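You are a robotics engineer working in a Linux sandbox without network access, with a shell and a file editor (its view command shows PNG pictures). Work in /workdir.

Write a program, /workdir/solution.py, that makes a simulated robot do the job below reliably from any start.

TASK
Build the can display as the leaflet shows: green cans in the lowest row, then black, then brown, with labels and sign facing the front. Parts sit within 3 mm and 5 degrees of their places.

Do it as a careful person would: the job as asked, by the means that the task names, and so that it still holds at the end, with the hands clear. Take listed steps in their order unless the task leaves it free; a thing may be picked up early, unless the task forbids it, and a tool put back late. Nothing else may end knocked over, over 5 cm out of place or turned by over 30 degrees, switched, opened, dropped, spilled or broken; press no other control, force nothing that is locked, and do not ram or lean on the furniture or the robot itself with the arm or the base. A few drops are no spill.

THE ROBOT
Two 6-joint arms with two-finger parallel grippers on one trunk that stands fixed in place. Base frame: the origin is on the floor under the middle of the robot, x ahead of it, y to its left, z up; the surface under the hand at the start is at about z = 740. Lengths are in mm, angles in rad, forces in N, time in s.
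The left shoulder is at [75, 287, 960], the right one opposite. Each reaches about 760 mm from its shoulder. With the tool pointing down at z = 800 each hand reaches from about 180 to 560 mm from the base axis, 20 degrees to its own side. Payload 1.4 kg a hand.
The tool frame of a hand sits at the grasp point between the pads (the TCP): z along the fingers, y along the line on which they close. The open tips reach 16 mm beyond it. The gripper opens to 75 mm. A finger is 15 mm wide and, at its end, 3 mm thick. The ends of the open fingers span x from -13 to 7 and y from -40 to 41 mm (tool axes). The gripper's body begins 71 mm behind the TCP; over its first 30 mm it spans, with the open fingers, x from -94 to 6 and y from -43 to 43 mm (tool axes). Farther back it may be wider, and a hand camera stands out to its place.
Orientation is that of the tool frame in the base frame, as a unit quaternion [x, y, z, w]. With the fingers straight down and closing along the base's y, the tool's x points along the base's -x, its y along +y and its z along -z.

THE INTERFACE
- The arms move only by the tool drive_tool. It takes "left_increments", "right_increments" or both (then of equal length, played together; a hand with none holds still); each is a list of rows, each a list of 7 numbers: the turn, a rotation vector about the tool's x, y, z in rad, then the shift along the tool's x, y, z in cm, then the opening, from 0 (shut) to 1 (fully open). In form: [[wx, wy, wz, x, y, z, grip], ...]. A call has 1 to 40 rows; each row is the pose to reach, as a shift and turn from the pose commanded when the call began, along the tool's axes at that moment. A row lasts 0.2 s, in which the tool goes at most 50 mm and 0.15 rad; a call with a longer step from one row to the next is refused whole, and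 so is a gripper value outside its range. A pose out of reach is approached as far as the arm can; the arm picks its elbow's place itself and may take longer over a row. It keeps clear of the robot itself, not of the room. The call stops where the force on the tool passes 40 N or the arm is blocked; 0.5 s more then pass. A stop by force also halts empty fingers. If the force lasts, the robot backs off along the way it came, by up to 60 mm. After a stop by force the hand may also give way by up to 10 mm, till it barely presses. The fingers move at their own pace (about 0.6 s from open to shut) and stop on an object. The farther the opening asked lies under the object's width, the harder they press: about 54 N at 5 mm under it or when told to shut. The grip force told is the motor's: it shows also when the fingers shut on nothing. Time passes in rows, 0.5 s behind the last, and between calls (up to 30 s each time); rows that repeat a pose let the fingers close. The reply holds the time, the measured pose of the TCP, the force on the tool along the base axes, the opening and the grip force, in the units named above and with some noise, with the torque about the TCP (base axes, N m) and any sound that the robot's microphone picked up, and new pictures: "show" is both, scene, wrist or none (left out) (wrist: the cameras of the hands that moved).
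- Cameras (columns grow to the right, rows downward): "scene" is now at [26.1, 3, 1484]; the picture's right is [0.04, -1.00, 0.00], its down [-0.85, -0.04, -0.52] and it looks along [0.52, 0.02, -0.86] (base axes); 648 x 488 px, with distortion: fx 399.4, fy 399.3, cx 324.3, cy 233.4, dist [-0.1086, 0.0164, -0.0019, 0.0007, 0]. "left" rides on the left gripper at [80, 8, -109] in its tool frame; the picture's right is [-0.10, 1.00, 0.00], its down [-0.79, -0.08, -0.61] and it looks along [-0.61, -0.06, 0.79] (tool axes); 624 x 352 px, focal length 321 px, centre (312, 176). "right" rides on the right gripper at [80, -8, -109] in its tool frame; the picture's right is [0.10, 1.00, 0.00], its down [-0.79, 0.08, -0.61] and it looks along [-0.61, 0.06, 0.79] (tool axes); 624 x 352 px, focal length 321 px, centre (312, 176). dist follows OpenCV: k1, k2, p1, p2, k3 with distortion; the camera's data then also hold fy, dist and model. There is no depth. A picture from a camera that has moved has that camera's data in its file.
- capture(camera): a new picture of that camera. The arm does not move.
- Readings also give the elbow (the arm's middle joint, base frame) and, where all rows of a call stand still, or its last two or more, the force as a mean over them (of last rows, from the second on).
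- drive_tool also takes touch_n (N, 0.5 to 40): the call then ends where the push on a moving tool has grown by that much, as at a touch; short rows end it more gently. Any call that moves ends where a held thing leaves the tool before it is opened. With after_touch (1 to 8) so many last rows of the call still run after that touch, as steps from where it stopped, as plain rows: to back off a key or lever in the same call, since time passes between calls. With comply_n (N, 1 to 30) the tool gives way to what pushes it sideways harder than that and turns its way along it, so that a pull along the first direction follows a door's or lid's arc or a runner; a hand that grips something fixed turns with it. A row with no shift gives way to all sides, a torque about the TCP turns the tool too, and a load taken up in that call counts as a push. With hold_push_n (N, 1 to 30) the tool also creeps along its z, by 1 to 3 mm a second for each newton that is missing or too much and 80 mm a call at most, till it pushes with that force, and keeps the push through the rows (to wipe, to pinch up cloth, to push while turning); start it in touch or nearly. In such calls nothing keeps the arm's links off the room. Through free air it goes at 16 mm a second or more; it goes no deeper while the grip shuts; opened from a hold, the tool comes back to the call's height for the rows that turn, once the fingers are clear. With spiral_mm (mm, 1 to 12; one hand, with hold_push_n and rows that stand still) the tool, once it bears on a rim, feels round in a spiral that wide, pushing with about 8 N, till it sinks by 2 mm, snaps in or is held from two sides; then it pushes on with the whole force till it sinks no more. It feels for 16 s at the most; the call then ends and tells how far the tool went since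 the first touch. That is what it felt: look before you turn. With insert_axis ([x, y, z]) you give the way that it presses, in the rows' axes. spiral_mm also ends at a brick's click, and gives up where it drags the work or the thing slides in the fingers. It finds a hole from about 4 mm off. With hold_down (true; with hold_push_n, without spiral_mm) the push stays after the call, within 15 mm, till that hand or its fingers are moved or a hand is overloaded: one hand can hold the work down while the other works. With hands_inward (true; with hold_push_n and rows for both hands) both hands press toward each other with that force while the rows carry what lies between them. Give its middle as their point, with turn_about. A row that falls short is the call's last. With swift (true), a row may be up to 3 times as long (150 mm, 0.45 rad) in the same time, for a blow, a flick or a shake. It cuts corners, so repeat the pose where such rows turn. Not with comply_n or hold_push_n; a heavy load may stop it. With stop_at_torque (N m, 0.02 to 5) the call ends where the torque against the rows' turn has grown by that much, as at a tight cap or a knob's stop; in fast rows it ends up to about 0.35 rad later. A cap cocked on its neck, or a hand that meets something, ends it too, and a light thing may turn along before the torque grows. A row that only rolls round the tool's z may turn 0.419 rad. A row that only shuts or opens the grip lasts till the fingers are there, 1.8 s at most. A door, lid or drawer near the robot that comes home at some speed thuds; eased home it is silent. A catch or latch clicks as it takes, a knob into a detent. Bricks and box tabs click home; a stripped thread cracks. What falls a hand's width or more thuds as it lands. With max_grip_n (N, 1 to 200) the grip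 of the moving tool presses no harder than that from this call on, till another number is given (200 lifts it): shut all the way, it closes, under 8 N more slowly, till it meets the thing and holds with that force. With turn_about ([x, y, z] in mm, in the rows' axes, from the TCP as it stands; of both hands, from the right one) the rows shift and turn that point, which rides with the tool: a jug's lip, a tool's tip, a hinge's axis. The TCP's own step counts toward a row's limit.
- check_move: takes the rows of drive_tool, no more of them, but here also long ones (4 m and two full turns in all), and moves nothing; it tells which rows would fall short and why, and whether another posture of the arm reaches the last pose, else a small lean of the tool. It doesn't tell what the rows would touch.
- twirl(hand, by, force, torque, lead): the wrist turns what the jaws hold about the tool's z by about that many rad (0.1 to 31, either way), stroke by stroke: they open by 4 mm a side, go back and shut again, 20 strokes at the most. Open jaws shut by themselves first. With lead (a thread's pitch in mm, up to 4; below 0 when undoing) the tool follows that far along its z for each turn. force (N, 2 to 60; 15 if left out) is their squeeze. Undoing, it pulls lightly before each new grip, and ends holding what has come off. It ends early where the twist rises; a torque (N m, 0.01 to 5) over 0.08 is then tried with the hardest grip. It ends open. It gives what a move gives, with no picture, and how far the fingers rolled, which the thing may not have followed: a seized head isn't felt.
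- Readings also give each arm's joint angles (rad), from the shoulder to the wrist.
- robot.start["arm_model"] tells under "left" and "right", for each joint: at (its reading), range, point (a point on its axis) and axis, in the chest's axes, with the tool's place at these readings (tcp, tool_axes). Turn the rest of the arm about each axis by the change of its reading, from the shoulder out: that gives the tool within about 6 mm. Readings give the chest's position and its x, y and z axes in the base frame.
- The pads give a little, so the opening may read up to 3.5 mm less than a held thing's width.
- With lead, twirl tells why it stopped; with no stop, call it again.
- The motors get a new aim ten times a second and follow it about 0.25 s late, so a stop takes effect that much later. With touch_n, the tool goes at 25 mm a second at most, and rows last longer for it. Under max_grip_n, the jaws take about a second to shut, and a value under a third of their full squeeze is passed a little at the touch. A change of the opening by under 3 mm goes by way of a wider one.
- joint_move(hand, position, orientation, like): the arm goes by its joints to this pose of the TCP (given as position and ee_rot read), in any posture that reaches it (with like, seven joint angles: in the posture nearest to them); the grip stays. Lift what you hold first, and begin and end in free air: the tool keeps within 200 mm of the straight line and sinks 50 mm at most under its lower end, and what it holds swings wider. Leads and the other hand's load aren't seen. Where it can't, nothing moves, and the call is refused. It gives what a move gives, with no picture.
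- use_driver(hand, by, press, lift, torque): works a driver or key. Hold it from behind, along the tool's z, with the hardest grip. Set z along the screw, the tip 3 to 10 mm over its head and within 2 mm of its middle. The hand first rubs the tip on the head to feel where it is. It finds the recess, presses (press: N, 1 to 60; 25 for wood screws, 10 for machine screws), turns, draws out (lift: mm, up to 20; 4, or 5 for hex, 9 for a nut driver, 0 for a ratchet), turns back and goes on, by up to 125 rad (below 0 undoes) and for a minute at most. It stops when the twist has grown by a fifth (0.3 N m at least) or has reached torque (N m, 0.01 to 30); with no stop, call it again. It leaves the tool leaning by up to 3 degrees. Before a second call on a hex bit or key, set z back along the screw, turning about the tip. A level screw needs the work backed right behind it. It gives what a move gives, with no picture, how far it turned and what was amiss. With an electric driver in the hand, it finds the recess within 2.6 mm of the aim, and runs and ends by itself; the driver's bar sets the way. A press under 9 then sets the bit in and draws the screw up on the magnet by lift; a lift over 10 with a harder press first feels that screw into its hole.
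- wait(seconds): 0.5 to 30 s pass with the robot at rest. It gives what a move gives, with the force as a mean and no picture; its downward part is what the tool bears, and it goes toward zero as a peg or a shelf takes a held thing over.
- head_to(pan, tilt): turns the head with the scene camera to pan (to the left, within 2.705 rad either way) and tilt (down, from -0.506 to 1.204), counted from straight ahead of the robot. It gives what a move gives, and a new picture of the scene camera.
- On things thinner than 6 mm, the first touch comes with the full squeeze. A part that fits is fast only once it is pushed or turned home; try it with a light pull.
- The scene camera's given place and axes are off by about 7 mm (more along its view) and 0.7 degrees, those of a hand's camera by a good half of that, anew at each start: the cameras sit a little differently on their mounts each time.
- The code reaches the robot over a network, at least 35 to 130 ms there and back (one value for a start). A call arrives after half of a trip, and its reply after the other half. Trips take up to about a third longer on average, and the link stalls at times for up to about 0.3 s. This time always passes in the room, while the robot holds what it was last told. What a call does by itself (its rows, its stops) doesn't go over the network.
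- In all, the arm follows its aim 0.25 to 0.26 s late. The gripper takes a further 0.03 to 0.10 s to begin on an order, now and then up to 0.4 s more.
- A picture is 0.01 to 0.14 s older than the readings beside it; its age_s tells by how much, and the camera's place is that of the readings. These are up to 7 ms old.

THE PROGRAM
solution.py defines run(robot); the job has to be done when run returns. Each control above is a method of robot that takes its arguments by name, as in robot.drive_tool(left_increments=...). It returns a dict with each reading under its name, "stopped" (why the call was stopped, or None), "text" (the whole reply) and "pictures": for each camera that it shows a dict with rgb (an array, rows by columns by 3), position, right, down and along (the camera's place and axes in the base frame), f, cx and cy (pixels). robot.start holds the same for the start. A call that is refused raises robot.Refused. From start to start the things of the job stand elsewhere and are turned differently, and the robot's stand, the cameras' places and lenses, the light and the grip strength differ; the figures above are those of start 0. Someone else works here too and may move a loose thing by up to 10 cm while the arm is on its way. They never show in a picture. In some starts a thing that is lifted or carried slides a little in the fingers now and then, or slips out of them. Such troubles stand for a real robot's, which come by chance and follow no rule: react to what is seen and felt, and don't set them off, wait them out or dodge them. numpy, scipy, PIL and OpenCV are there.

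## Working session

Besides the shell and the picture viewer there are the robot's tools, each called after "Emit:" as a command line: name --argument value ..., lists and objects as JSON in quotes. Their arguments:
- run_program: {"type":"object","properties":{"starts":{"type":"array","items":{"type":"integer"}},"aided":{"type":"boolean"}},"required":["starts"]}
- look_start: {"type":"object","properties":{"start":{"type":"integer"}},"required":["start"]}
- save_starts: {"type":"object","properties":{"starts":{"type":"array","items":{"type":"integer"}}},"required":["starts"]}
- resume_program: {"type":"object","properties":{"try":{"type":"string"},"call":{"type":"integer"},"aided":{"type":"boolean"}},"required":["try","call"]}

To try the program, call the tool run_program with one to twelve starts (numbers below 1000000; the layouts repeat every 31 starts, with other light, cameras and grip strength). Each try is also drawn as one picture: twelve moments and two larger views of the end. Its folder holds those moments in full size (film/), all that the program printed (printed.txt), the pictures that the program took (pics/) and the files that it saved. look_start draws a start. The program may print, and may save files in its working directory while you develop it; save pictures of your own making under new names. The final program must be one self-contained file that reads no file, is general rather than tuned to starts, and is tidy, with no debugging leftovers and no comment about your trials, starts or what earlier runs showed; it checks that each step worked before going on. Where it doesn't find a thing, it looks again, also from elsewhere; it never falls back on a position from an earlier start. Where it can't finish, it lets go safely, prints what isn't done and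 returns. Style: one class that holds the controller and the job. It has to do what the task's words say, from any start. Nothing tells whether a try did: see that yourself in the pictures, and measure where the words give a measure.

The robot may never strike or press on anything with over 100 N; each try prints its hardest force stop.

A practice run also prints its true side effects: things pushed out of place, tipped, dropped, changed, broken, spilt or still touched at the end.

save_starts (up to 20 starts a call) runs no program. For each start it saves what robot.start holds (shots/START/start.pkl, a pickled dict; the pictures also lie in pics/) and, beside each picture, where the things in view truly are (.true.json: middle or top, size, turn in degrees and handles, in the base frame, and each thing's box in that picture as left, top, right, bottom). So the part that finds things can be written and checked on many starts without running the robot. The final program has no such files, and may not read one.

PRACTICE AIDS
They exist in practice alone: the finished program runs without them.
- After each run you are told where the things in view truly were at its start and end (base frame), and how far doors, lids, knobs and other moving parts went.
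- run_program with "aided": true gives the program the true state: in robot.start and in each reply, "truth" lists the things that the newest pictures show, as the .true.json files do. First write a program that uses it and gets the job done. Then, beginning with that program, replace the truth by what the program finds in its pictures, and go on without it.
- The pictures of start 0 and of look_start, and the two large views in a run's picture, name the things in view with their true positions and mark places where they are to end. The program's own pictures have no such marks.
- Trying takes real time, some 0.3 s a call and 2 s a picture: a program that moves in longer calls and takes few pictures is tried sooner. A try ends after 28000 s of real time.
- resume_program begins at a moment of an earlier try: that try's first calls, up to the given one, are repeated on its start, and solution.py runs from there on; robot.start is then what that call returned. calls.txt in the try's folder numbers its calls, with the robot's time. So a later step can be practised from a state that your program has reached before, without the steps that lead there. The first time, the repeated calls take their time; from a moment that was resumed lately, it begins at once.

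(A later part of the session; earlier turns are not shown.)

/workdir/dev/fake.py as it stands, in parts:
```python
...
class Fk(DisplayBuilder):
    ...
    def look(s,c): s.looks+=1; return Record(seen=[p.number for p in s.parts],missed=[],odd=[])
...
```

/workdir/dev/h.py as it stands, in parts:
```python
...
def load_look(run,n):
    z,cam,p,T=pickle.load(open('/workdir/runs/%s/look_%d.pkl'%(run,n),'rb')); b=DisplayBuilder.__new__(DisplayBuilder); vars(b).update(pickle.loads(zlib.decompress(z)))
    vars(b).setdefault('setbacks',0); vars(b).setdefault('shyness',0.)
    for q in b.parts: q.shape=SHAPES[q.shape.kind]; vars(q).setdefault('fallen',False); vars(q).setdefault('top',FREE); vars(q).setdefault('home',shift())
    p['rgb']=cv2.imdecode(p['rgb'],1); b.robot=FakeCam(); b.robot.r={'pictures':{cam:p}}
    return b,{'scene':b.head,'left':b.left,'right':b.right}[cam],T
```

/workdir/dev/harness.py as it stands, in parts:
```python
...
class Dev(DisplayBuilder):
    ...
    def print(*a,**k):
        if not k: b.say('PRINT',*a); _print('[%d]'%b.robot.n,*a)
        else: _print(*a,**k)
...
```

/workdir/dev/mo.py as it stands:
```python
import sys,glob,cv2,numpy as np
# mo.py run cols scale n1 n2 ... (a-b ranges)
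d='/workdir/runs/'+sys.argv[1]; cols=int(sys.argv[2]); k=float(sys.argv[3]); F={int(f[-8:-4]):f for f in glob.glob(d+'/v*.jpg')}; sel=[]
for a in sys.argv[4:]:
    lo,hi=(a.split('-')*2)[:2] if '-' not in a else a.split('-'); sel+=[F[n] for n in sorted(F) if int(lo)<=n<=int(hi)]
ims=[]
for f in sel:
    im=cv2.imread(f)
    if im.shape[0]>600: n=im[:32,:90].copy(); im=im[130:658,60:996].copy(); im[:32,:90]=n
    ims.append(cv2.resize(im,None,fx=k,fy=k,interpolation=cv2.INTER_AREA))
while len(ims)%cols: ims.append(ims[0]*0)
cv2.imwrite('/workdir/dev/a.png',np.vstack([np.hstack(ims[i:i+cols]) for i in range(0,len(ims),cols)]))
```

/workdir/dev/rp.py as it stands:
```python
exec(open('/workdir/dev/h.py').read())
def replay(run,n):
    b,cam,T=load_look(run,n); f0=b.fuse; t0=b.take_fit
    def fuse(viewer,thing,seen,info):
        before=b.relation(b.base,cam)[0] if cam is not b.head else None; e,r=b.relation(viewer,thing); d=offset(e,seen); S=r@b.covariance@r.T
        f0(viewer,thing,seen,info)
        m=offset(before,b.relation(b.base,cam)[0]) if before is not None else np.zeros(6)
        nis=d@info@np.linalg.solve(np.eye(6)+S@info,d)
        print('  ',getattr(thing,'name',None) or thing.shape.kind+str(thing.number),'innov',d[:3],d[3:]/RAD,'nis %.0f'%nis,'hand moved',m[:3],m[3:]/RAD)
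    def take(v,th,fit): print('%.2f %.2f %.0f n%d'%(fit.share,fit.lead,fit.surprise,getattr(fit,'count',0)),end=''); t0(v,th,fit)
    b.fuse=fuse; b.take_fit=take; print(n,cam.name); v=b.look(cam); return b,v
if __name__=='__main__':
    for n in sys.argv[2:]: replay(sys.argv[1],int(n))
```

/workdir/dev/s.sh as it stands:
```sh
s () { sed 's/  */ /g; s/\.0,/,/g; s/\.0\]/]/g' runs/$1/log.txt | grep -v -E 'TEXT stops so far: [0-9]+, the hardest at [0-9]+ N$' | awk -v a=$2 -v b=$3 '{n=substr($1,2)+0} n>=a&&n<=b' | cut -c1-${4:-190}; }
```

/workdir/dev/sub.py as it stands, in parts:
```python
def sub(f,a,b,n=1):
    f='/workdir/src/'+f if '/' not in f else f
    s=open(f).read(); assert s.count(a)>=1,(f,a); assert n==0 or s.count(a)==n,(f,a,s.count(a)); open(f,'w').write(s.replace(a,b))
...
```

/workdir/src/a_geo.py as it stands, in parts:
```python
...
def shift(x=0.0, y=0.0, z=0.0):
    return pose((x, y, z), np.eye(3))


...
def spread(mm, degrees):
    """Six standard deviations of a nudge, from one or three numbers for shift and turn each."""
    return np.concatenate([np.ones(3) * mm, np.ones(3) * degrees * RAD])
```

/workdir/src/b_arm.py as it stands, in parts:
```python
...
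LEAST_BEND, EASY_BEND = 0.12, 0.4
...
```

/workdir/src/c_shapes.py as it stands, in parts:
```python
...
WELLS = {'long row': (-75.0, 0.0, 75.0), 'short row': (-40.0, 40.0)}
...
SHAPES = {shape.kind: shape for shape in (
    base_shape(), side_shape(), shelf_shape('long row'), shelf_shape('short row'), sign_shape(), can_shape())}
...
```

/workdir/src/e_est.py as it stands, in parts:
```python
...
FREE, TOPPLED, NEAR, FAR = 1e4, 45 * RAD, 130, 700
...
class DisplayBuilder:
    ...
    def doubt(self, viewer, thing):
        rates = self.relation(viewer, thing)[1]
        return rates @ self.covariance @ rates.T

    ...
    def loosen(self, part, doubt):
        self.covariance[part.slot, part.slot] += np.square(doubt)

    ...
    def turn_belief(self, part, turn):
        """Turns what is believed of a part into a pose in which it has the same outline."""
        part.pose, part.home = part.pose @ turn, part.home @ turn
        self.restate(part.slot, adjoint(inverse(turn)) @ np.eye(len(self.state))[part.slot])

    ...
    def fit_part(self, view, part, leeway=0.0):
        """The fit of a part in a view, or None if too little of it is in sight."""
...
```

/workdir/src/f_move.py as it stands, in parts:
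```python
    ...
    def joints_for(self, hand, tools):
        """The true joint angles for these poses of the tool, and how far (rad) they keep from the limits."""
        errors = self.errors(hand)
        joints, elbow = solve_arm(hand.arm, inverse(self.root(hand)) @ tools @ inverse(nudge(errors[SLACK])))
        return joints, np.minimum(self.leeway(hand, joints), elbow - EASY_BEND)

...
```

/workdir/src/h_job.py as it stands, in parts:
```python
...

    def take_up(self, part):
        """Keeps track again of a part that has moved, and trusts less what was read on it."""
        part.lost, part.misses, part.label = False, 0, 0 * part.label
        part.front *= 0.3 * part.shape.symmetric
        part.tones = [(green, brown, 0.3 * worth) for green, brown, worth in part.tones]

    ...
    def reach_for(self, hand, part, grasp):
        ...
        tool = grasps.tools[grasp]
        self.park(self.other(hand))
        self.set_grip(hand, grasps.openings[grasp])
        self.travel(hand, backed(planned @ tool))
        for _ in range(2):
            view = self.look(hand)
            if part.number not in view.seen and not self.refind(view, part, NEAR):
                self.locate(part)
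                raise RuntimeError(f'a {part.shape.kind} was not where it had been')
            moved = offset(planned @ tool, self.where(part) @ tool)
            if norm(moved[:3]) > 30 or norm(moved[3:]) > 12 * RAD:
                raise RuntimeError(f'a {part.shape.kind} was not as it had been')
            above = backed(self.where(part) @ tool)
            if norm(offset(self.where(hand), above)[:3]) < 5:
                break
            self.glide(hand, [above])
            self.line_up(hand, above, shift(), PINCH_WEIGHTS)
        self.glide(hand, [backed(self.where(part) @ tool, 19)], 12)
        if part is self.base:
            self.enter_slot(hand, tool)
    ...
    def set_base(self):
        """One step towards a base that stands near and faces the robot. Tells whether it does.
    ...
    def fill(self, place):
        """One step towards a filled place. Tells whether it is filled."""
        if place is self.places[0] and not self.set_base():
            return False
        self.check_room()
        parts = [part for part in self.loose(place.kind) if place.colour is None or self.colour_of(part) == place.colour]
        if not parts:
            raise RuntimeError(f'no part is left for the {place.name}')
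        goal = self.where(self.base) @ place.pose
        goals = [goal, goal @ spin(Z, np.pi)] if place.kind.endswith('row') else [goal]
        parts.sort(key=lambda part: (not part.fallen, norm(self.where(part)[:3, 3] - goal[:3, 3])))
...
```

```bash
cd /workdir; cp -r src src_bak8; cat dev/harness.py; . dev/s.sh; s 042_start127 20 36 220; python dev/rp.py 042_start105 158 159 160
```

```text
# ======== dev harness
import zlib, pickle, time, traceback, os
np.set_printoptions(precision=1,suppress=True,linewidth=200)
NAMES={'display base':'base','stepped side':'side','three-well shelf':'long row','two-well shelf':'short row','header sign':'sign'}
T0=time.time(); WALL={}
class Proxy:
    def __init__(s,r,n=0): s.r=r; s.start=r.start; s.Refused=r.Refused; s.n=n; s.t=0; s.truth={}; s.last=None; s.say=lambda *a:0
    def __getattr__(s,k):
        f=getattr(s.r,k)
        def g(**a):
            if time.time()-T0>60*globals().get('LIMIT',75): raise OSError('dev limit')
            t0=time.time(); r=f(**a); WALL[k]=WALL.get(k,0)+time.time()-t0; s.n+=1; s.t=r.get('t',s.t); s.last=r
            if r.get('truth'): s.truth=r['truth']
            odd=[l for l in r['text'].split('\n') if not l.startswith(('t:','left_','right_','chest','head pan','truth','left joints allow','right joints allow')) and l.strip()]
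            if odd and k!='capture' and hasattr(s,'say'): s.say('TEXT',' | '.join(odd)[:400])
            return r
        return g
def tparts(T):
    return [(NAMES.get(t['name'],'can'),t) for t in T if t['name'] in NAMES or 'slim' in t['name']]
def nm(p): return '%s%d'%(p.shape.kind[:4],p.number)
class Dev(DisplayBuilder):
    lv=0; fits=[]
    def say(s,*a): print('[%d %.0fs]'%(s.robot.n,s.robot.t),*a,file=s.logf,flush=True)
    def snap(s):
        d={k:v for k,v in vars(s).items() if k not in('robot','logf','fits','wk','tr')}; pickle.dump(d,open('snap_%d.pkl'%s.robot.n,'wb'))
    def fit_part(s,v,p,*a):
        f=super().fit_part(v,p,*a)
        if f: s.fits.append((p,f))
        return f
    def look(s,c):
        s.fits=[]; d=pickle.dumps({k:v for k,v in vars(s).items() if k not in('robot','logf','fits','wk','tr')}); v=super().look(c)
        p=dict(s.robot.last['pictures'][c.name]); p['rgb']=cv2.imencode('.png',p['rgb'])[1]; pickle.dump((zlib.compress(d,1),c.name,p,s.robot.truth),open('look_%d.pkl'%s.robot.n,'wb'))
        L={p.number:(p,f) for p,f in s.fits}
        held=[h.held for h in s.hands if h.held is not None]
        if globals().get('LOOKS') or v.missed or any(p.number not in v.seen and c is not s.head for p in held): s.say('  look',c.name,len(v.seen),'seen;',*['%s%s%.2f/%.2f/%.0f'%(nm(p),':' if f.good else '*',f.share,f.lead,f.surprise) for p,f in L.values() if not f.good or p in held])
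        vars(v).pop('solids',None); im=np.clip(v.image*np.where(v.mask,1,.6)[...,None],0,255).astype(np.uint8)[:,:,::-1]; k=1.5
        im=cv2.resize(im,None,fx=k,fy=k,interpolation=cv2.INTER_CUBIC); C=s.where(v)
        for p in s.parts:
            if p.lost: continue
            t=s.where(p); e=s.visible_edges(v,C,p.shape,t,p); col=(0,255,0) if p.number in v.seen else (0,0,255) if p.number in v.missed else (255,0,255)
            for u in project(v,apply(inverse(C)@t,e[:,0])): cv2.circle(im,tuple(np.round(((u+.5)*k-.5)*16).astype(int)),11,col,-1,cv2.LINE_AA,4)
        im=im[::-1,::-1].copy() if v.parent is not None else im; cv2.putText(im,str(s.robot.n),(5,25),0,.8,(0,255,255),2)
        cv2.imwrite('v%04d.jpg'%s.robot.n,im,[1,88]); return v
    def truth_of(s,p):
        c=[t for k,t in tparts(s.robot.truth) if k==p.shape.kind]
        if not c: return None
        w=apply(s.where(p),p.shape.boxes.reshape(-1,3)); w=(w.min(0)+w.max(0))/2; t=min(c,key=lambda t:norm(w-t['centre']))
        return t if norm(w-t['centre'])<60 else None
    def tell(s,p):
        t=s.truth_of(p); w=s.where(p)
        return '%s est %s yaw %.1f tilt %.1f'%(nm(p),w[:3,3],yaw_of(w)/RAD,tilt_of(w)/RAD)+('' if t is None else ' TRUE %s %s %s z%s'%(t['centre'],t['yaw'],t['tilt'],t['foot_top_z']))
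    def persist(s,step,*a):
        s.snap(); (step==s.fill or step==s.set_base) and s.say('STEP',a[0].name if a else step.__name__); super().persist(step,*a)
    def free_hands(s):
        s.snap(); super().free_hands()
    def reach_for(s,h,p,g):
        G=GRASPS[p.shape.kind]; s.say(' reach',h.name,s.tell(p),'grasp',g,G.tools[g][:3,3],'tilt %.0f'%(180-tilt_of(G.tools[g])/RAD))
        super().reach_for(h,p,g); v=offset(G.tools[g],s.relation(p,h)[0]); s.say('  shut %.1f off'%h.opening,v[:3],v[3:]/RAD)
    def line_up(s,h,tool,toe,w,height=0.):
        n=s.robot.n; r=super().line_up(h,tool,toe,w,height); v=offset(tool@toe,s.links(h,r[0])[6]@toe)
        if height: s.say('   lined',s.robot.n-n,v[:3],v[3:]/RAD,s.tell(h.held or s.base).partition('TRUE')[2])
        return r
    def work_in(s,h,pl,stray):
        s.tr=[]; s.wk=(h,pl); s.pressed=False
        try: r=super().work_in(h,pl,stray)
        finally: s.wk=None
        s.say('  work',r,*s.tr,s.tell(h.held).partition('TRUE')[2]); return r
    wk=None
    def toe(s):
        h,pl=s.wk; w=WAYS_IN[pl.kind]; t=inverse(pl.pose)@s.relation(pl.parent,h.held)[0]
        return '(%.1f %.1f %.1f|%.0f %.0f %.0f)'%(*(apply(t,w.toe)-w.toe),*offset(shift(),t)[3:]/RAD)
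    def press(s,*a):
        super().press(*a); s.pressed=True
    def watch(s,h,*c):
        super().watch(h,*c)
        if s.wk and s.pressed: s.tr.append(s.toe())
    def take_post(s,h,p):
        t=time.process_time(); super().take_post(h,p); s.say('  post',(s.where(h)@h.mount)[:3,3]-s.where(p)[:3,3],'cpu %.1f'%(time.process_time()-t))
    def miss(s,p,pl):
        m=super().miss(p,pl)
        s.say('  miss %s %.1f %.1f %.1f'%(nm(p),*m),*s.off(p,pl)); return m
    def off(s,p,pl,at=np.eye(4)):
        v=offset(at,inverse(pl.pose)@s.relation(pl.parent,p)[0]); return v[:3],v[3:]/RAD,s.tell(p).partition('TRUE')[2]
    def let_go(s,h):
        p=h.held; super().let_go(h); s.say(' let go',s.tell(p))
    def inspect(s):
        s.snap(); s.say('INSPECT'); r=super().inspect(); s.say('INSPECTED',r); return r
    def lay_flat(s,p,w):
        super().lay_flat(p,w)
        if s.dr and globals().get('VERB'): s.say('     ',s.tell(p))
    def shunt(s,p,spot): s.say(' shunt',nm(p),spot[:2,3],'%.0f tilt %.0f'%(yaw_of(spot)/RAD,tilt_of(spot)/RAD)); super().shunt(p,spot)
    def insert(s,h,pl):
        s.pl=pl; s.snap(); s.say(' insert',pl.name); D=globals().get('DROPS',{})
        for k in [k for k in D if pl.name.startswith(k)]: s.park(s.other(h)); arm_drop(s,D.pop(k))
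        super().insert(h,pl)
    def locate(s,p):
        s.say(' locate',nm(p),s.where(p)[:3,3]); super().locate(p); s.say(' located',s.tell(p),'top %.2f'%p.top)
    def find_fallen(s,o,c,p,near,reach):
        r=super().find_fallen(o,c,p,near,reach); s.say('  hint',apply(near,p.shape.middle),'-> %.2f'%r[0],apply(r[1],p.shape.middle),'tilt %.0f'%(tilt_of(r[1])/RAD)); return r
    def stand_up(s,p): s.say(' stand up',s.tell(p),'top %.2f'%p.top); super().stand_up(p)
    def drag(s,h,g,way):
        s.snap(); s.say(' drag',len(way),way[-1][:2,3],'%.0f'%(yaw_of(way[-1])/RAD)); s.dr=(s.relation(s.base,h)[0],way); super().drag(h,g,way); s.dr=None; s.say(' dragged',s.tell(s.base))
    dr=None
    def drive(s,h,aims,grips=None):
        super().drive(h,aims,grips)
        if globals().get('VERB'): s.say('    J',np.round(h.joints,3).tolist(),'aim',np.round(h.aim,3).tolist(),h.command[:3,3],s.robot.last[h.name+'_contact_force'],s.robot.last[h.name+'_moment'])
        if s.dr and grips is None and globals().get('VERB'):
            t=s.where(h)@inverse(s.dr[0]); fr=link_frames(h.arm,h.joints); ax,pv=joint_axes(h.arm,fr); J=np.c_[np.cross(ax,fr[6,:3,3]-pv),ax]
            w=np.linalg.solve(J,(h.joints-h.aim-h.lags[h.way,range(6)])*STIFFNESS)
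            s.say('   at',t[:3,3],'yaw %.1f tilt %.1f open %.1f'%(yaw_of(t)/RAD,tilt_of(t)/RAD,h.opening),'F',w[:3],'M',w[3:].round(-1))
    def explore(s):
        super().explore(); s.say('surveyed',len(s.parts),'room %.0f %.0f'%(s.room.front,s.room.left),*['%s:%.2f'%(nm(p),p.front) for p in s.parts if p.front],*[s.colour_of(p) for p in s.of_kind('can')])
_print=print
def start_dev(robot,snap=None):
    global print
    if snap:
        b=Dev.__new__(Dev); vars(b).update(pickle.load(open('/workdir/runs/%s/snap_%d.pkl'%snap,'rb'))); b.robot=Proxy(robot,snap[1])
        vars(b).setdefault('backdrop',None); vars(b).setdefault('setbacks',0); vars(b).setdefault('shyness',0.)
        for p in b.parts: p.shape=SHAPES[p.shape.kind]; vars(p).setdefault('fallen',False); vars(p).setdefault('top',FREE)
        for old,new in zip(b.places,make_places()): old.pose=new.pose
    else: b=Dev(Proxy(robot))
    b.logf=open('log.txt','w'); b.robot.say=b.say
    def print(*a,**k):
        if not k: b.say('PRINT',*a); _print('[%d]'%b.robot.n,*a)
        else: _print(*a,**k)
    return b
def run(robot):
    b=start_dev(robot,globals().get('SNAP'))
    try: main(b)
    except Exception: b.say(traceback.format_exc()); _print(traceback.format_exc()[-150:])
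    b.snap(); _print('wall %.0f cpu %.0f'%(time.time()-T0,time.process_time()),{k:round(v) for k,v in WALL.items()},'calls',b.robot.n,'t',b.robot.t,'placed',sum(p.part is not None for p in b.places))
def arm_drop(b,row):
    """the next long move with a held part lets go at this row"""
    r=b.robot; f=Proxy.__getattr__(r,'drive_tool')
    def g(**a):
        (k,rows),=a.items(); h=b.left if k[0]=='l' else b.right
        if h.held is None or len(rows)<12: return f(**a)
        del r.drive_tool; n=min(row,len(rows)-1); rows=[x[:6]+[min(1,(h.width+9)/75) if i>=n-2 else x[6]] for i,x in enumerate(rows[:n+1])]
        rows+=[rows[-1]]*3
        if h.held.shape.pale: up=h.command[2,:3]*2; rows+=[rows[-1][:3]+(np.array(rows[-1][3:6])+up*j).tolist()+rows[-1][6:] for j in (1,2,2)]
        t=h.command@nudge(np.r_[np.array(rows[-1][3:6])*10,rows[-1][:3]])
        b.take_readings(f(**{k:rows+[rows[-1][:6]+[0]]*2})); h.command=t; h.aim=solve_arm(h.arm,shift(*-h.arm.root)@t)[0]
        b.say('DROPPED',nm(h.held),b.where(h.held)[:3,3]); raise RuntimeError('dropped')
    r.drive_tool=g
[26 61s] surveyed 15 room 208 615 base0:0.26 sign6:0.25 can7:0.83 can8:0.68 can9:0.85 can10:0.97 can11:0.72 can12:0.72 can13:0.70 can14:0.59 black green black green brown brown black green
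[26 61s] STEP set_base
[27 61s] shunt long1 [280.1 477.8] 80 tilt 0
[27 61s] reach left long1 est [288.9 428.7 740. ] yaw 83.6 tilt 0.0 TRUE [286, 426, 746] -96.0 0 z[740, 752] grasp 2 [ 0. 0. 18.] tilt 0
[34 82s] shut 60.1 off [ 0.1 0.1 -1.2] [-0. 0.1 -0.1]Traceback (most recent call last):
  File "/workdir/dev/rp.py", line 13, in <module>
    for n in sys.argv[2:]: replay(sys.argv[1],int(n))
                           ~~~~~~^^^^^^^^^^^^^^^^^^^^
  File "/workdir/dev/rp.py", line 3, in replay
    b,cam,T=load_look(run,n); f0=b.fuse; t0=b.take_fit
            ~~~~~~~~~^^^^^^^
  File "<string>", line 28, in load_look
FileNotFoundError: [Errno 2] No such file or directory: '/workdir/runs/042_start105/look_158.pkl'
```

```bash
cd /workdir; cat src/d_vision.py
```

```text
# ------------------------------------------------------------------ pictures

ORIENTATIONS = 8
EDGE_NOISE = 0.4


def make_view(picture):
    """A picture without distortion, its lens, and the camera's pose as the robot tells it."""
    image = picture['rgb'].astype(np.float32)
    focal = np.array([picture['f'], picture.get('fy', picture['f'])], float)
    centre = np.array([picture['cx'], picture['cy']]) - 0.5
    mask = np.ones(image.shape[:2], np.uint8)
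    if picture.get('dist') is not None:
        lens = np.array([[focal[0], 0, centre[0]], [0, focal[1], centre[1]], [0, 0, 1]])
        wider, centre = lens + [[0, 0, 30], [0, 0, 30], [0, 0, 0]], centre + 30
        maps = cv2.initUndistortRectifyMap(lens, np.array(picture['dist'], float), None, wider,
                                           (image.shape[1] + 60, image.shape[0] + 60), cv2.CV_32FC1)
        image = np.maximum(cv2.remap(image, *maps, cv2.INTER_CUBIC, borderMode=cv2.BORDER_REPLICATE), 0)
        mask = cv2.remap(mask, *maps, cv2.INTER_NEAREST)
    axes = Rotation.from_matrix(np.transpose([picture[key] for key in ('right', 'down', 'along')]))
    mask = cv2.erode(mask, np.ones((7, 7)), borderValue=0)
    return Record(image=image, mask=mask, focal=focal, centre=centre, maps={},
                  told=pose(picture['position'], axes.as_matrix()))


def project(view, points):
    """Pixels of points that are given in the camera's frame."""
    return points[..., :2] / np.maximum(points[..., 2:], 1) * view.focal + view.centre


def in_picture(view, points):
    pixels = np.round(project(view, points))
    height, width = view.mask.shape
    columns, rows = (np.clip(pixels[..., i], 0, size - 1).astype(int) for i, size in enumerate((width, height)))
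    return (view.mask[rows, columns] > 0) & (points[..., Z] > 25)


def colours_at(view, pixels):
    grid = pixels.reshape(len(pixels), -1, 2).astype(np.float32)
    colours = cv2.remap(view.image, grid, None, cv2.INTER_CUBIC, borderMode=cv2.BORDER_REPLICATE)
    return colours.reshape(pixels.shape[:-1] + (3,))


def mask_own_hand(view, mount, opening):
    """Blanks the fingers and the palm in the picture of the hand's own camera."""
    palm = [(x, y, -69) for x in (-100, 9) for y in (-58, 58)]
    tip = [(9, 0, TIP), (9, 1.5, TIP), (-6, 0, TIP), (9, 6.5, -14), (-30, 0, -14), (9, 0, -14)]
    root = [(9, 0, -14), (9, 6.5, -14), (-30, 0, -14), (9.5, 29, -69), (-75, 0, -69), (9.5, 0, -69)]
    pieces = [(np.array(piece) + EY * opening / 2) * (1, side, 1) for piece in (tip, root) for side in (1, -1)]
    for piece in pieces + [palm]:
        hull = cv2.convexHull(np.round(project(view, apply(inverse(mount), piece))).astype(np.int32))
        cv2.fillConvexPoly(view.mask, hull, 0)
        cv2.polylines(view.mask, [hull], True, 0, 9)


def edge_maps(image, mask, blur):
    """For each orientation, how much more edge there is near a pixel than round about."""
    smooth = cv2.GaussianBlur(np.log(image + 20), (0, 0), 0.8)
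    dx, dy = cv2.Sobel(smooth, -1, 1, 0) / 8, cv2.Sobel(smooth, -1, 0, 1) / 8
    xx, xy, yy = (np.einsum('ijk,ijk->ij', a, b) for a, b in ((dx, dx), (dx, dy), (dy, dy)))
    maps = []
    for angle in np.arange(ORIENTATIONS) * np.pi / ORIENTATIONS:
        c, s = np.float32(np.cos(angle)), np.float32(np.sin(angle))
        across = np.maximum(c * c * xx + 2 * c * s * xy + s * s * yy, 0)
        strength = np.clip((np.sqrt(across) - np.sqrt(np.maximum(xx + yy - across, 0))) / 0.06, 0, 1) * mask
        maps.append(cv2.GaussianBlur(strength, (0, 0), blur) - cv2.blur(strength, (int(4 * blur) * 2 + 1,) * 2))
    return np.array(maps)


def rim_maps(image, mask, blur):
    """For each direction, how much a pale face ends that way near a pixel."""
    pale = cv2.GaussianBlur(np.log(image[..., 2] + 20), (0, 0), 0.6)
    dx, dy = cv2.Sobel(pale, -1, 1, 0) / 8, cv2.Sobel(pale, -1, 0, 1) / 8
    maps = []
    for angle in np.arange(2 * ORIENTATIONS) * np.pi / ORIENTATIONS:
        c, s = np.float32(np.cos(angle)), np.float32(np.sin(angle))
        maps.append(cv2.GaussianBlur(np.tanh(-(c * dx + s * dy) / 0.2) * mask, (0, 0), blur / 2))
    return np.array(maps)


def orientation_of(normals, count=ORIENTATIONS):
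    return np.round(np.arctan2(normals[..., 1], normals[..., 0]) / np.pi * ORIENTATIONS).astype(int) % count


def edge_pixels(view, edges, t):
    """Where edge samples fall in the picture: pixels, normals, and the pixels' rates per nudge of t."""
    points = apply(t, edges[:, 0])
    lens = np.zeros((len(edges), 2, 3))
    lens[:, 0, 0] = lens[:, 1, 1] = 1
    lens[:, :, 2] = -points[:, :2] / points[:, 2:]
    lens = lens * view.focal[:, None] / points[:, 2, None, None] @ t[:3, :3]
    along = unit(np.einsum('nij,nj->ni', lens, edges[:, 1]))
    rates = np.concatenate([lens, np.cross(edges[:, None, 0], lens)], axis=2)
    return project(view, points), along[:, ::-1] * (-1, 1), rates


def merits_of(view, maps, shape, t, moves):
    """How much edge lies under the outline of a shape at t, for each shift of it in the camera's frame."""
    edges = facing_edges(shape, inverse(t)[:3, 3])
    edges = edges[::len(edges) // 60 + 1]
    pixels = project(view, apply(t, edges[:, 0]) + moves[:, None]) + 0.5
    pixels = np.clip(pixels, 0, np.array(maps.shape[:0:-1]) - 1).astype(int)
    return maps[orientation_of(edge_pixels(view, edges, t)[1]), pixels[..., 1], pixels[..., 0]].mean(axis=1)


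def find_edges(view, pixels, normals, darker, reach):
    """How far along each normal the likeliest edge lies, and whether there is one."""
    steps = np.arange(-reach - 1, reach + 1.1, 0.5)
    lines = pixels[:, None] + steps[:, None] * normals[:, None]
    along = normals[:, None, ::-1] * (1.5, -1.5)
    before, middle, after = (colours_at(view, lines + k * along) for k in (-1, 0, 1))
    profile = (before + middle + after) / 3
    change = profile[:, 2:] - profile[:, :-2]
    slope = norm(change) / np.sqrt(3)
    centre = slope[:, 1:-1]
    peaks = (centre >= slope[:, :-2]) & (centre > slope[:, 2:]) & (centre > 2.5 + 0.012 * profile[:, 2:-2].mean(axis=2))
    peaks &= change[:, 1:-1].sum(axis=2) * darker[:, None] <= 0
    peaks &= centre > 0.5 * norm(after - before)[:, 2:-2]
    merit = peaks * np.minimum(centre, 25) * np.exp(-0.5 * (steps[2:-2] / (0.6 * reach)) ** 2)
    rows, best = np.arange(len(pixels)), merit.argmax(axis=1)
    a, b, c = (slope[rows, best + k] for k in range(3))
    return steps[best + 2] + 0.25 * (a - c) / np.minimum(a - 2 * b + c, -1e-6), merit[rows, best] > 0


def refine(view, edges, expected, covariance, guess):
    """Draws a pose onto the picture's edges. Gives it with its information and share of hits."""
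    prior, t = inverse(covariance), guess
    for reach in (4.0, 3.0, 2.0, 2.0):
        pixels, normals, rates = edge_pixels(view, edges, t)
        rates = np.einsum('ni,nij->nj', normals, rates)
        darker = (rates[:, :3] * edges[:, 4]).sum(axis=1)
        gaps, found = find_edges(view, pixels, normals, darker, reach)
        step, drift = np.zeros(6), offset(expected, t)
        for _ in range(3):
            rest = gaps - rates @ step
            weights = found / (1 + (rest / (0.3 * reach)) ** 2) ** 2 / EDGE_NOISE ** 2 / max(2, len(edges) / 30)
            information, pull = rates.T @ (rates * weights[:, None]), rates.T @ (weights * gaps)
            step = np.linalg.solve(information + prior, pull - prior @ drift)
        seen = t @ nudge(np.linalg.solve(information + 0.05 * prior, pull - 0.05 * prior @ drift))
        t = t @ nudge(step)
    drift = offset(expected, t)
    share = np.mean(found * np.exp(-0.5 * ((gaps - rates @ step) / 0.7) ** 2))
    return Record(pose=t, seen=seen, information=information, share=share, surprise=drift @ prior @ drift)


def rough_guesses(view, edges, expected, covariance, random):
    """The few poses, out of all that the covariance allows, under which the edges fit best."""
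    edges = edges[::len(edges) // 150 + 1]
    pixels, normals, rates = edge_pixels(view, edges, expected)
    root = np.linalg.cholesky(covariance)
    across = np.einsum('ni,nij->nj', normals, rates) @ root
    _, sizes, modes = np.linalg.svd(across / np.sqrt(len(edges)), full_matrices=False)
    if sizes[0] < 0.9:
        return [expected]
    blur = 1.2 if sizes[0] < 6 else 2.4
    if blur not in view.maps:
        view.maps[blur] = edge_maps(view.image, view.mask, blur)
    maps, kinds = view.maps[blur], orientation_of(normals)
    moves = (rates @ root @ modes.T).reshape(-1, 6).T.astype(np.float32)

    def merits(trials):
        at = (trials.astype(np.float32) @ moves).reshape(len(trials), -1, 2) + (pixels + 0.5).astype(np.float32)
        at = np.clip(at.astype(np.int32), 0, np.array(maps.shape[:0:-1], np.int32) - 1)
        return maps[kinds, at[..., 1], at[..., 0]].mean(axis=1) - 0.002 * (trials ** 2).sum(axis=1)

    count = int(np.clip(12 * np.prod(1 + 1.5 * sizes / blur), 300, 30000))
    trials = random.normal(0, 1.4, (count, 6)) * (sizes > 0.3)
    trials[0] = 0
    trials = trials[np.argsort(-merits(trials))[:24]]
    for scale in (2.0, 1.2, 0.7, 0.4):
        steps = random.normal(size=(len(trials), 30, 6)) * np.minimum(0.6, scale * blur / (sizes + 1e-6)) * (sizes > 0.3)
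        steps[:, 0] = 0
        near = trials[:, None] + steps
        trials = near[np.arange(len(near)), merits(near.reshape(-1, 6)).reshape(len(near), -1).argmax(axis=1)]
    chosen = []
    for trial in trials[np.argsort(-merits(trials))]:
        if len(chosen) < 4 and all(norm((trial - other) * sizes) > 2 for other in chosen):
            chosen.append(trial)
    return [expected @ nudge(root @ modes.T @ trial) for trial in chosen]


def match(view, edges, expected, covariance, random):
    """The best fit of the edges near the expected pose; 'lead' is its margin over another fit."""
    fits = [refine(view, edges, expected, covariance, guess)
            for guess in rough_guesses(view, edges, expected, covariance, random)]
    for fit in fits:
        fit.merit = fit.share - 0.006 * fit.surprise
    best = max(fits, key=lambda fit: fit.merit)
    pixels, normals, _ = edge_pixels(view, edges, best.pose)
    best.lead = 1.0
    for fit in fits:
        apart = ((project(view, apply(fit.pose, edges[:, 0])) - pixels) * normals).sum(axis=1)
        if np.sqrt(np.mean(apart ** 2)) > 2:
            best.lead = min(best.lead, best.merit - fit.merit)
    return best


def from_above(view, camera, height, low, high, step):
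    """The picture laid out on a level plane: columns go along x, rows along y. Also its mask."""
    to_camera = inverse(camera)
    lens = np.array([[view.focal[0], 0, view.centre[0]], [0, view.focal[1], view.centre[1]], [0, 0, 1]])
    warp = lens @ np.c_[to_camera[:3, :2] * step, apply(to_camera, (*low, height))]
    size = tuple(int(n) for n in (np.asarray(high) - low) / step)
    image, mask = (cv2.warpPerspective(layer, warp, size, flags=cv2.WARP_INVERSE_MAP | cv2.INTER_LINEAR)
                   for layer in (view.image, view.mask))
    depth = warp[2, 0] * np.arange(size[0]) + warp[2, 1] * np.arange(size[1])[:, None] + warp[2, 2]
    return image, cv2.erode(mask * (depth > 25), np.ones((3, 3)))


def candidates(view, camera, shape, floor, low, high, count):
    """The likeliest upright poses of a shape whose middle lies in a rectangle, by its top edges."""
    step, rim = 2.5, 72
    edges = shape.edges[(shape.edges[:, 2:4, Z].max(axis=1) > 0.9) & (np.abs(shape.edges[:, 1, Z]) < 0.1)]
    edges = np.vstack([edges[::len(edges) // 160 + 1]] + [
        edge((x + way * radius, -2, z + height / 2), (x + way * radius, 2, z + height / 2), (EZ, -way * EX), step=0.5)
        for x, z, height, radius in shape.pegs for way in (1, -1)])
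    kinds = orientation_of(edges[:, 1])
    weights = np.bincount(kinds)[kinds] ** -0.6
    low = np.array(low, float)
    make_maps = rim_maps if shape.pale else edge_maps
    maps = {z: make_maps(*from_above(view, camera, floor + z, low - rim * step, np.add(high, rim * step), step), 1.2)
            for z in set(np.round(edges[:, 0, Z]))}
    rows, columns = (size - 2 * rim for size in next(iter(maps.values())).shape[1:])
    shade = np.log(from_above(view, camera, floor + BASE_TOP, low - rim * step, np.add(high, rim * step), step)[0][..., 0] + 20)
    shade = np.minimum(cv2.morphologyEx(shade, cv2.MORPH_BLACKHAT, np.ones((7, 7))), 0.7) / 70
    yaws = [0.0] if shape.round else np.arange(0, 180 if shape.symmetric else 360, 2.5) * RAD
    merit, best_yaw = np.full((rows, columns), -1e3, np.float32), np.zeros((rows, columns))
    for yaw in yaws:
        turned = edges @ spin(Z, yaw)[:3, :3].T
        total = np.zeros_like(merit)
        cells = np.round(turned[:, 0, :2] / step).astype(int) + rim
        kinds = orientation_of(turned[:, 2] + turned[:, 3], 2 * ORIENTATIONS)
        for (x, y), z, kind, weight in zip(cells, np.round(edges[:, 0, Z]), kinds, weights / weights.sum()):
            total += np.float32(weight) * maps[z][kind % len(maps[z]), y:y + rows, x:x + columns]
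        for x, y, _ in np.round(apply(spin(Z, yaw), np.reshape(shape.slits, (-1, 3))) / step).astype(int) + rim:
            total += shade[y:y + rows, x:x + columns]
        best_yaw[total > merit] = yaw
        merit = np.maximum(merit, total)
    ys, xs = np.nonzero(merit == cv2.dilate(merit, np.ones((7, 7))))
    order = np.argsort(-merit[ys, xs])[:count]
    return [(flat(*(low + step * np.array([x, y])), best_yaw[y, x], floor), merit[y, x])
            for y, x in zip(ys[order], xs[order])]
```

```bash
cd /workdir; ls runs/042_start105 | grep look | sed 's/look_//; s/.pkl//' | sort -n | tr '\n' ' ' | cut -c1-900; echo; python dev/rp.py 042_start105 160; . dev/s.sh; s 042_start105 140 175 200; echo; s 042_start127 195 230 220
```

```text
4 5 7 9 11 13 15 17 20 22 24 26 27 29 34 36 40 44 46 48 53 55 57 59 61 63 65 67 69 71 73 76 78 81 86 88 90 92 94 96 98 100 102 104 107 108 110 112 116 122 124 126 129 130 131 132 136 141 144 145 149 150 152 153 155 156 159 160 162 164 165 168 169 170 171 172 173 174 175 176 177 178 179 180 

160 right
0.63 1.00 3 n149   side4 innov [0.66 1.98 0.9 ] [ 0.07  0.06 -0.21] nis 3 hand moved [ 0.64 -0.95  0.11] [ 0.11  0.06 -0.12]
0.82 0.18 3 n91   base0 innov [-3.65 13.2  -2.84] [-0.03  0.35 -0.16] nis 4 hand moved [ 6.9  -3.55 -5.77] [-0.33  0.01 -0.5 ]
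[141 234s] look right 5 seen; side4*0.80/0.02/1
[141 234s] insert left side
[143 243s] post [-74.3 288.5 131.3] cpu 0.1
[148 250s] lined 3 [-0.2 -0.1 0.1] [-0.1 0.1 -0.4] [367, 106, 871] -2.0 14 z[775, 966]
[150 250s] lined 0 [ 0.5 -0.3 0.1] [-0.2 0.1 -0.6] [367, 106, 871] -2.0 14 z[775, 966]
[156 261s] miss side4 0.4 1.7 0.1 [ 0.1 -0.2 0.9] [-0.2 -0.4 0.1] [364, 121, 839] -1.0 0 z[751, 927]
[156 261s] work True (8.1 -1.0 6.6|-0 -5 0) (0.1 -0.4 0.1|-0 -0 0) [364, 121, 839] -1.0 0 z[751, 927]
[158 265s] let go side4 est [365.7 120.5 751.8] yaw -1.5 tilt 0.5 TRUE [364, 121, 838] -1.0 0 z[751, 926]
[160 265s] look right 2 seen; shor3*0.67/0.05/19
[160 265s] miss side4 9.7 0.9 0.3 [-9.1 -2.8 0.8] [-0.1 0.1 0.3] [364, 121, 838] -1.0 0 z[751, 926]
[162 270s] miss side4 10.7 1.3 0.7 [-9.3 -3.9 1. ] [-0.2 -0.2 0.7] [364, 121, 838] -1.0 0 z[751, 926]
[164 272s] miss side4 10.4 0.9 0.7 [-8.9 -4. 0.9] [-0.5 -0. 0.7] [364, 121, 838] -1.0 0 z[751, 926]
[165 272s] look scene 8 seen; can13*0.13/1.00/1 can14*0.49/1.00/0
[168 283s] PRINT Setback: the base cannot be turned
[169 283s] PRINT Setback: the base cannot be turned
[170 283s] PRINT Setback: the base cannot be turned
[171 283s] PRINT Setback: the base cannot be turned
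[172 283s] PRINT Setback: the base cannot be turned
[173 283s] PRINT Setback: the base cannot be turned
[174 283s] PRINT Setback: the base cannot be turned
[175 283s] PRINT Setback: the base cannot be turned

[196 350s] lined 2 [-0.7 0.3 -0. ] [ 0.1 -0.1 0. ] [358, -13, 869] -1.0 15 z[772, 966]
[199 353s] lined 1 [-0.5 0.4 -0.1] [ 0. -0.2 -0. ] [358, -13, 869] -1.0 15 z[772, 966]
[205 363s] miss side4 0.3 2.7 0.1 [-0. -0.2 1.4] [-0.2 -0.7 0.1] [356, 0, 840] -1.0 1 z[751, 928]
[205 363s] work True (5.2 -0.7 3.9|-0 -5 0) (-0.0 -0.3 0.2|-0 -1 0) [356, 0, 840] -1.0 1 z[751, 928]
[207 369s] let go side4 est [357. -3.7 752.3] yaw -1.1 tilt 0.7 TRUE [356, 0, 838] -1.0 0 z[751, 926]
[209 369s] miss side4 0.4 0.3 0.1 [-0. -0.1 0.2] [-0.4 0. -0.1] [356, 0, 838] -1.0 0 z[751, 926]
[209 369s] STEP lowest shelf
[210 369s] reach left long1 est [274.3 420.3 740.4] yaw 74.0 tilt 0.2 grasp 2 [ 0. 0. 18.] tilt 0
[217 390s] shut 60.1 off [0.5 0.6 0.2] [-0.1 0.5 0.1]
[219 393s] insert lowest shelf
[222 411s] post [ -91.6 -365.7 129.1] cpu 0.1
[223 411s] look right 0 seen; side4*0.11/0.00/1 long1*0.22/0.01/5 shor3*0.38/0.10/3 base0*0.28/0.08/12 side5*0.17/0.04/16
[224 411s] look left 0 seen; long1*0.22/0.07/8 base0*0.12/1.00/4 side4*0.04/0.04/1
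[225 411s] look right 0 seen; side4*0.14/0.01/2 long1*0.38/0.01/2 shor3*0.26/0.06/2 base0*0.28/0.01/7 side5*0.23/0.02/9
[226 411s] look left 0 seen; long1*0.27/0.02/4 base0*0.12/1.00/2 side4*0.07/0.01/1
```

```bash
cd /workdir; python dev/mo.py 042_start105 2 0.7 159 160 162 164; cat > dev/t1.py <<'E'
exec(open('/workdir/dev/h.py').read())
b,cam,T=load_look('042_start105',160)
print(np.sqrt(np.diag(b.doubt(cam,b.base))), np.sqrt(np.diag(b.doubt(b.base,b.parts[4]))))
f0=b.fit_part
def fp(v,p,*a):
    f=f0(v,p,*a)
    if f: print('fit',p.shape.kind,p.number,a,'%.2f %.2f %.0f n%d'%(f.share,f.lead,f.surprise,f.count),f.good)
    return f
b.fit_part=fp
l0=b.loosen
def lo(p,d): print('loosen',getattr(p,'name',None) or p.number); l0(p,d)
b.loosen=lo
v=b.look(cam)
E
python dev/t1.py
```

```text
[1.06 1.08 0.91 0.   0.   0.  ] [0.49 0.87 0.49 0.01 0.   0.01]
fit short row 3 () 0.23 1.00 5 n227 False
fit side 4 () 0.63 1.00 3 n149 True
fit base 0 () 0.28 1.00 3 n82 False
fit short row 3 () 0.22 1.00 0 n227 False
fit base 0 () 0.28 1.00 3 n82 False
fit short row 3 (array([6.  , 6.  , 0.2 , 0.  , 0.  , 0.04]),) 0.67 0.05 19 n223 False
fit base 0 (array([6.  , 6.  , 0.2 , 0.  , 0.  , 0.04]),) 0.82 0.18 3 n91 True
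loosen 0
```

View /workdir/dev/a.png

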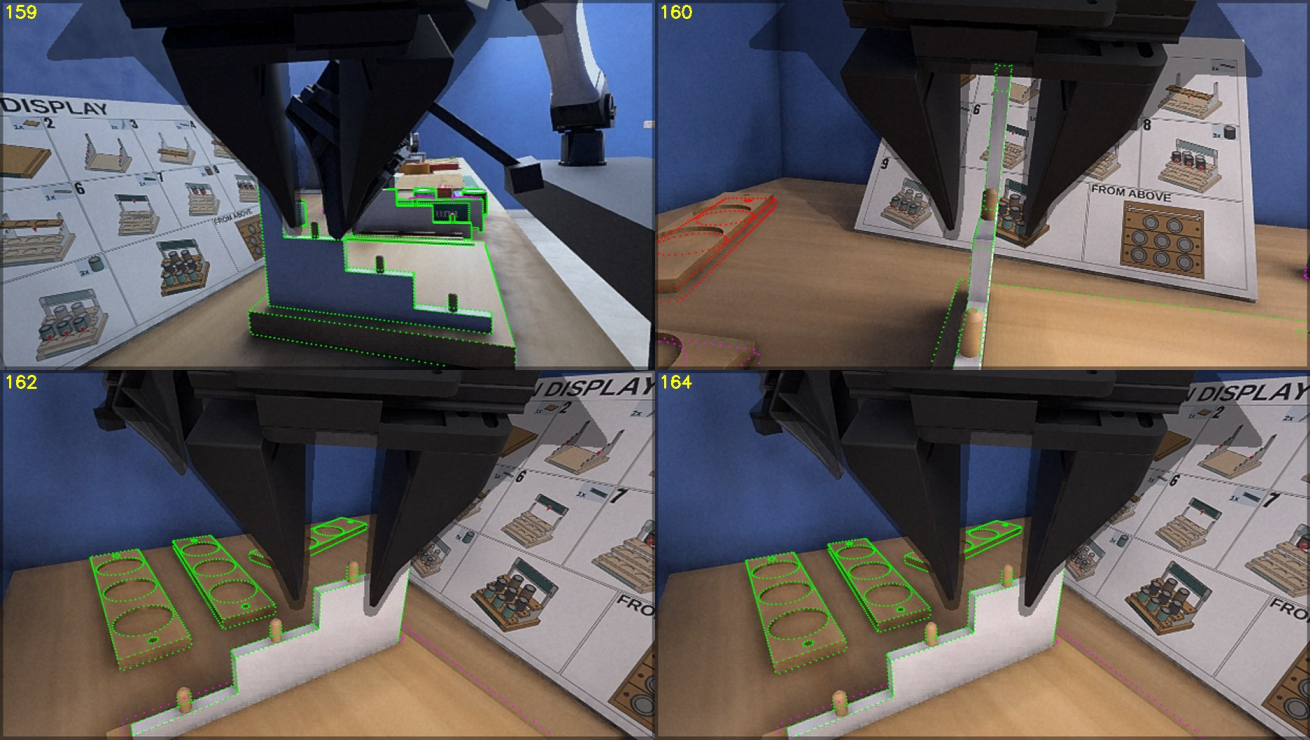

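```bash
cd /workdir; cat > dev/t1.py <<'E'
exec(open('/workdir/dev/h.py').read())
print({k:len(s.edges) for k,s in SHAPES.items()})
import re,random
random.seed(1)
# statistics of leeway re-fits over run 042
for run in sorted(glob.glob('/workdir/runs/042_start*'))[:0]: pass
for n in (29,31,210,214,215):
    try: b,cam,T=load_look('042_start127',n)
    except FileNotFoundError: continue
    f0=b.fit_part
    def fp(v,p,*a):
        f=f0(v,p,*a)
        if f and p.number in (1,2,3): print('  fit',p.shape.kind,p.number,len(a),'%.2f %.2f %.0f n%d'%(f.share,f.lead,f.surprise,f.count),f.good)
        return f
    b.fit_part=fp; print(n,cam.name); v=b.look(cam)
E
python dev/t1.py; ls runs/042_start127 | grep -E 'look_(2[0-9]|3[0-9]|21[0-9])\.'; python dev/mo.py 042_start127 2 0.7 29 31 210 214
```

```text
{'base': 648, 'side': 500, 'long row': 388, 'short row': 352, 'sign': 514, 'can': 40}
29 left
  fit long row 1 0 0.01 1.00 0 n175 False
  fit long row 2 0 0.87 1.00 1 n112 True
  fit long row 1 0 0.00 1.00 0 n175 False
  fit long row 1 1 0.84 0.37 20 n157 True
31 left
  fit long row 1 0 0.80 1.00 4 n177 True
  fit long row 2 0 0.85 1.00 2 n140 True
210 scene
  fit long row 1 0 0.44 1.00 0 n323 False
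  fit long row 2 0 0.60 1.00 1 n139 True
  fit long row 1 0 0.44 1.00 0 n323 False
  fit long row 1 1 0.44 1.00 0 n323 False
214 left
  fit long row 1 0 0.80 1.00 1 n177 True
  fit long row 2 0 0.81 1.00 2 n111 True
  fit short row 3 0 0.73 1.00 0 n63 True
look_20.pkl
look_210.pkl
look_214.pkl
look_219.pkl
look_22.pkl
look_24.pkl
look_26.pkl
look_27.pkl
look_29.pkl
look_31.pkl
look_36.pkl
look_38.pkl
look_39.pkl
```

View /workdir/dev/a.png

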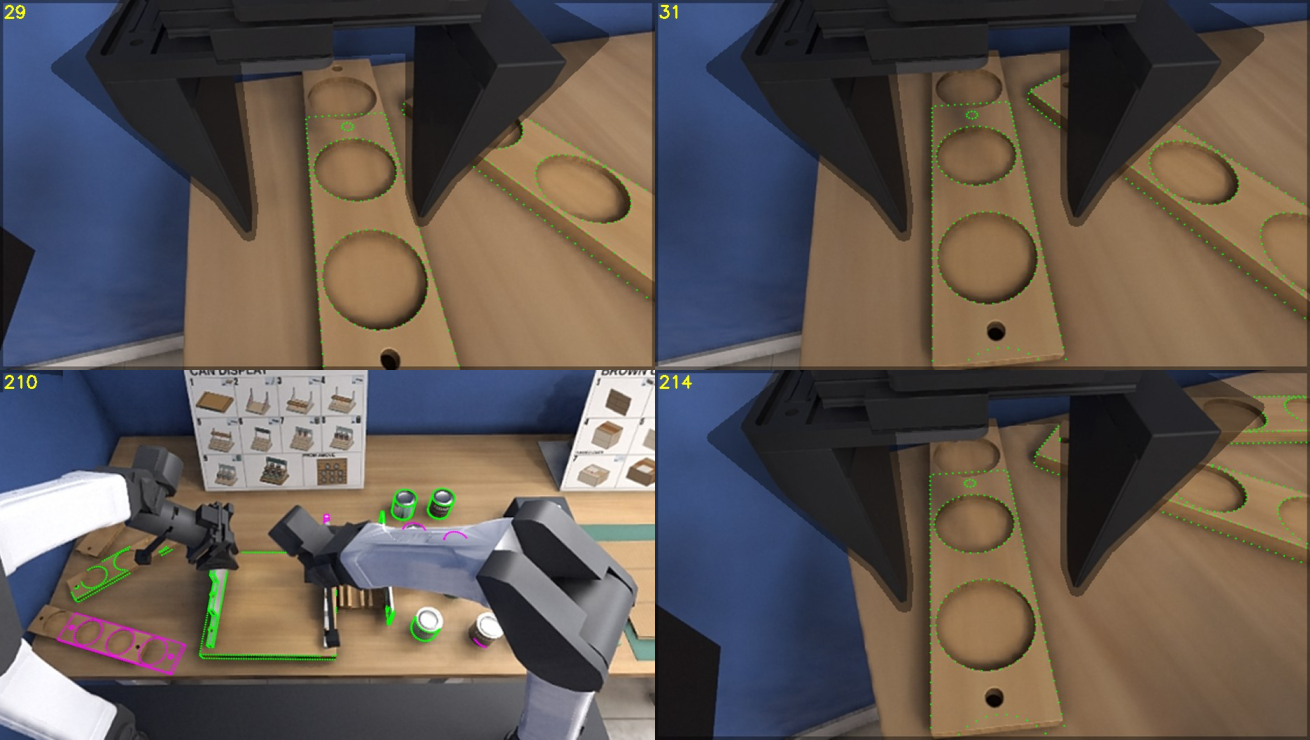

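```bash
cd /workdir; cat > dev/t2.py <<'E'
exec(open('dev/sub.py').read())
sub('src/h_job.py',"""                raise RuntimeError(f'a {part.shape.kind} was not where it had been')
""","""                raise RuntimeError(f'a {part.shape.kind} was not where it had been')
            if part.shape.kind in WELLS:
                self.count_wells(view, part)
""")
sub('src/h_job.py',"""    def take_up(self, part):
""",'''    def count_wells(self, view, shelf):
        """A shelf that has been moved along by one well looks much the same, so those places are tried too."""
        last, steps, scores = shelf.pose, shift(np.diff(WELLS[shelf.shape.kind])[0] * np.array([0, 1, -1])), []
        for step in steps:
            shelf.pose = last @ step
            fit = self.fit_part(view, shelf, spread(1, 0.3))
            scores.append(fit.count * (fit.share - 0.55) if fit else 0)
        shelf.pose = last
        if max(scores) > 1.1 * scores[0] + 4:
            self.turn_belief(shelf, steps[np.argmax(scores)])
            self.loosen(shelf, spread(1, 0.3))

    def take_up(self, part):
''')
sub('src/h_job.py',"if place is self.places[0] and not self.set_base():","if self.base.front < FREE and place is self.places[0] and not self.set_base():")
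sub('src/f_move.py',"elbow - EASY_BEND)","elbow - max(EASY_BEND - 0.07 * self.setbacks, LEAST_BEND))")
E
cat dev/sub.py; python dev/t2.py; sed -n 1,60p src/a_geo.py; grep -n WELLS src/c_shapes.py
```

```text
def sub(f,a,b,n=1):
    f='/workdir/src/'+f if '/' not in f else f
    s=open(f).read(); assert s.count(a)>=1,(f,a); assert n==0 or s.count(a)==n,(f,a,s.count(a)); open(f,'w').write(s.replace(a,b))
def cut(f,a,b,new):
    f='/workdir/src/'+f if '/' not in f else f
    s=open(f).read(); i=s.index(a); j=s.index(b,i+1) if b else len(s); open(f,'w').write(s[:i]+new+s[j:])
"""Builds the can display: base turned to the front, sides, shelves, sign, then the cans.

Every picture is matched against edge models of the parts. One Kalman filter holds the
parts' poses together with the errors of the arms and cameras. Units are mm, rad and N.
"""
from contextlib import suppress
from itertools import product
from types import SimpleNamespace as Record

import cv2
import numpy as np
from scipy.ndimage import gaussian_filter
from scipy.sparse.csgraph import dijkstra
from scipy.spatial.transform import Rotation

RAD = np.pi / 180
X, Y, Z = range(3)
EX, EY, EZ = np.eye(3)
TABLE = 740.0


# ------------------------------------------------------------------ poses (4 x 4 matrices)

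def norm(v):
    return np.linalg.norm(v, axis=-1)


def unit(v):
    v = np.asarray(v, float)
    return v / np.maximum(norm(v), 1e-9)[..., None]


def wrap(angle, period=2 * np.pi):
    return (angle + period / 2) % period - period / 2


def pose(position, rotation):
    t = np.eye(4)
    t[:3, 3], t[:3, :3] = position, rotation
    return t


def shift(x=0.0, y=0.0, z=0.0):
    return pose((x, y, z), np.eye(3))


def spin(axis, angle):
    """The turn about X, Y or Z; an array of angles gives an array of poses."""
    t = np.tile(np.eye(4), np.shape(angle) + (1, 1))
    a, b = (axis + 1) % 3, (axis + 2) % 3
    t[..., a, a] = t[..., b, b] = np.cos(angle)
    t[..., b, a], t[..., a, b] = np.sin(angle), -np.sin(angle)
    return t


def flat(x, y, yaw, z=TABLE):
    return shift(x, y, z) @ spin(Z, yaw)


def about(point, motion):
10:WELLS = {'long row': (-75.0, 0.0, 75.0), 'short row': (-40.0, 40.0)}
91:    edges += [ring(x, SHELF_TOP, 27.3, 36) for x in WELLS[kind]]
```

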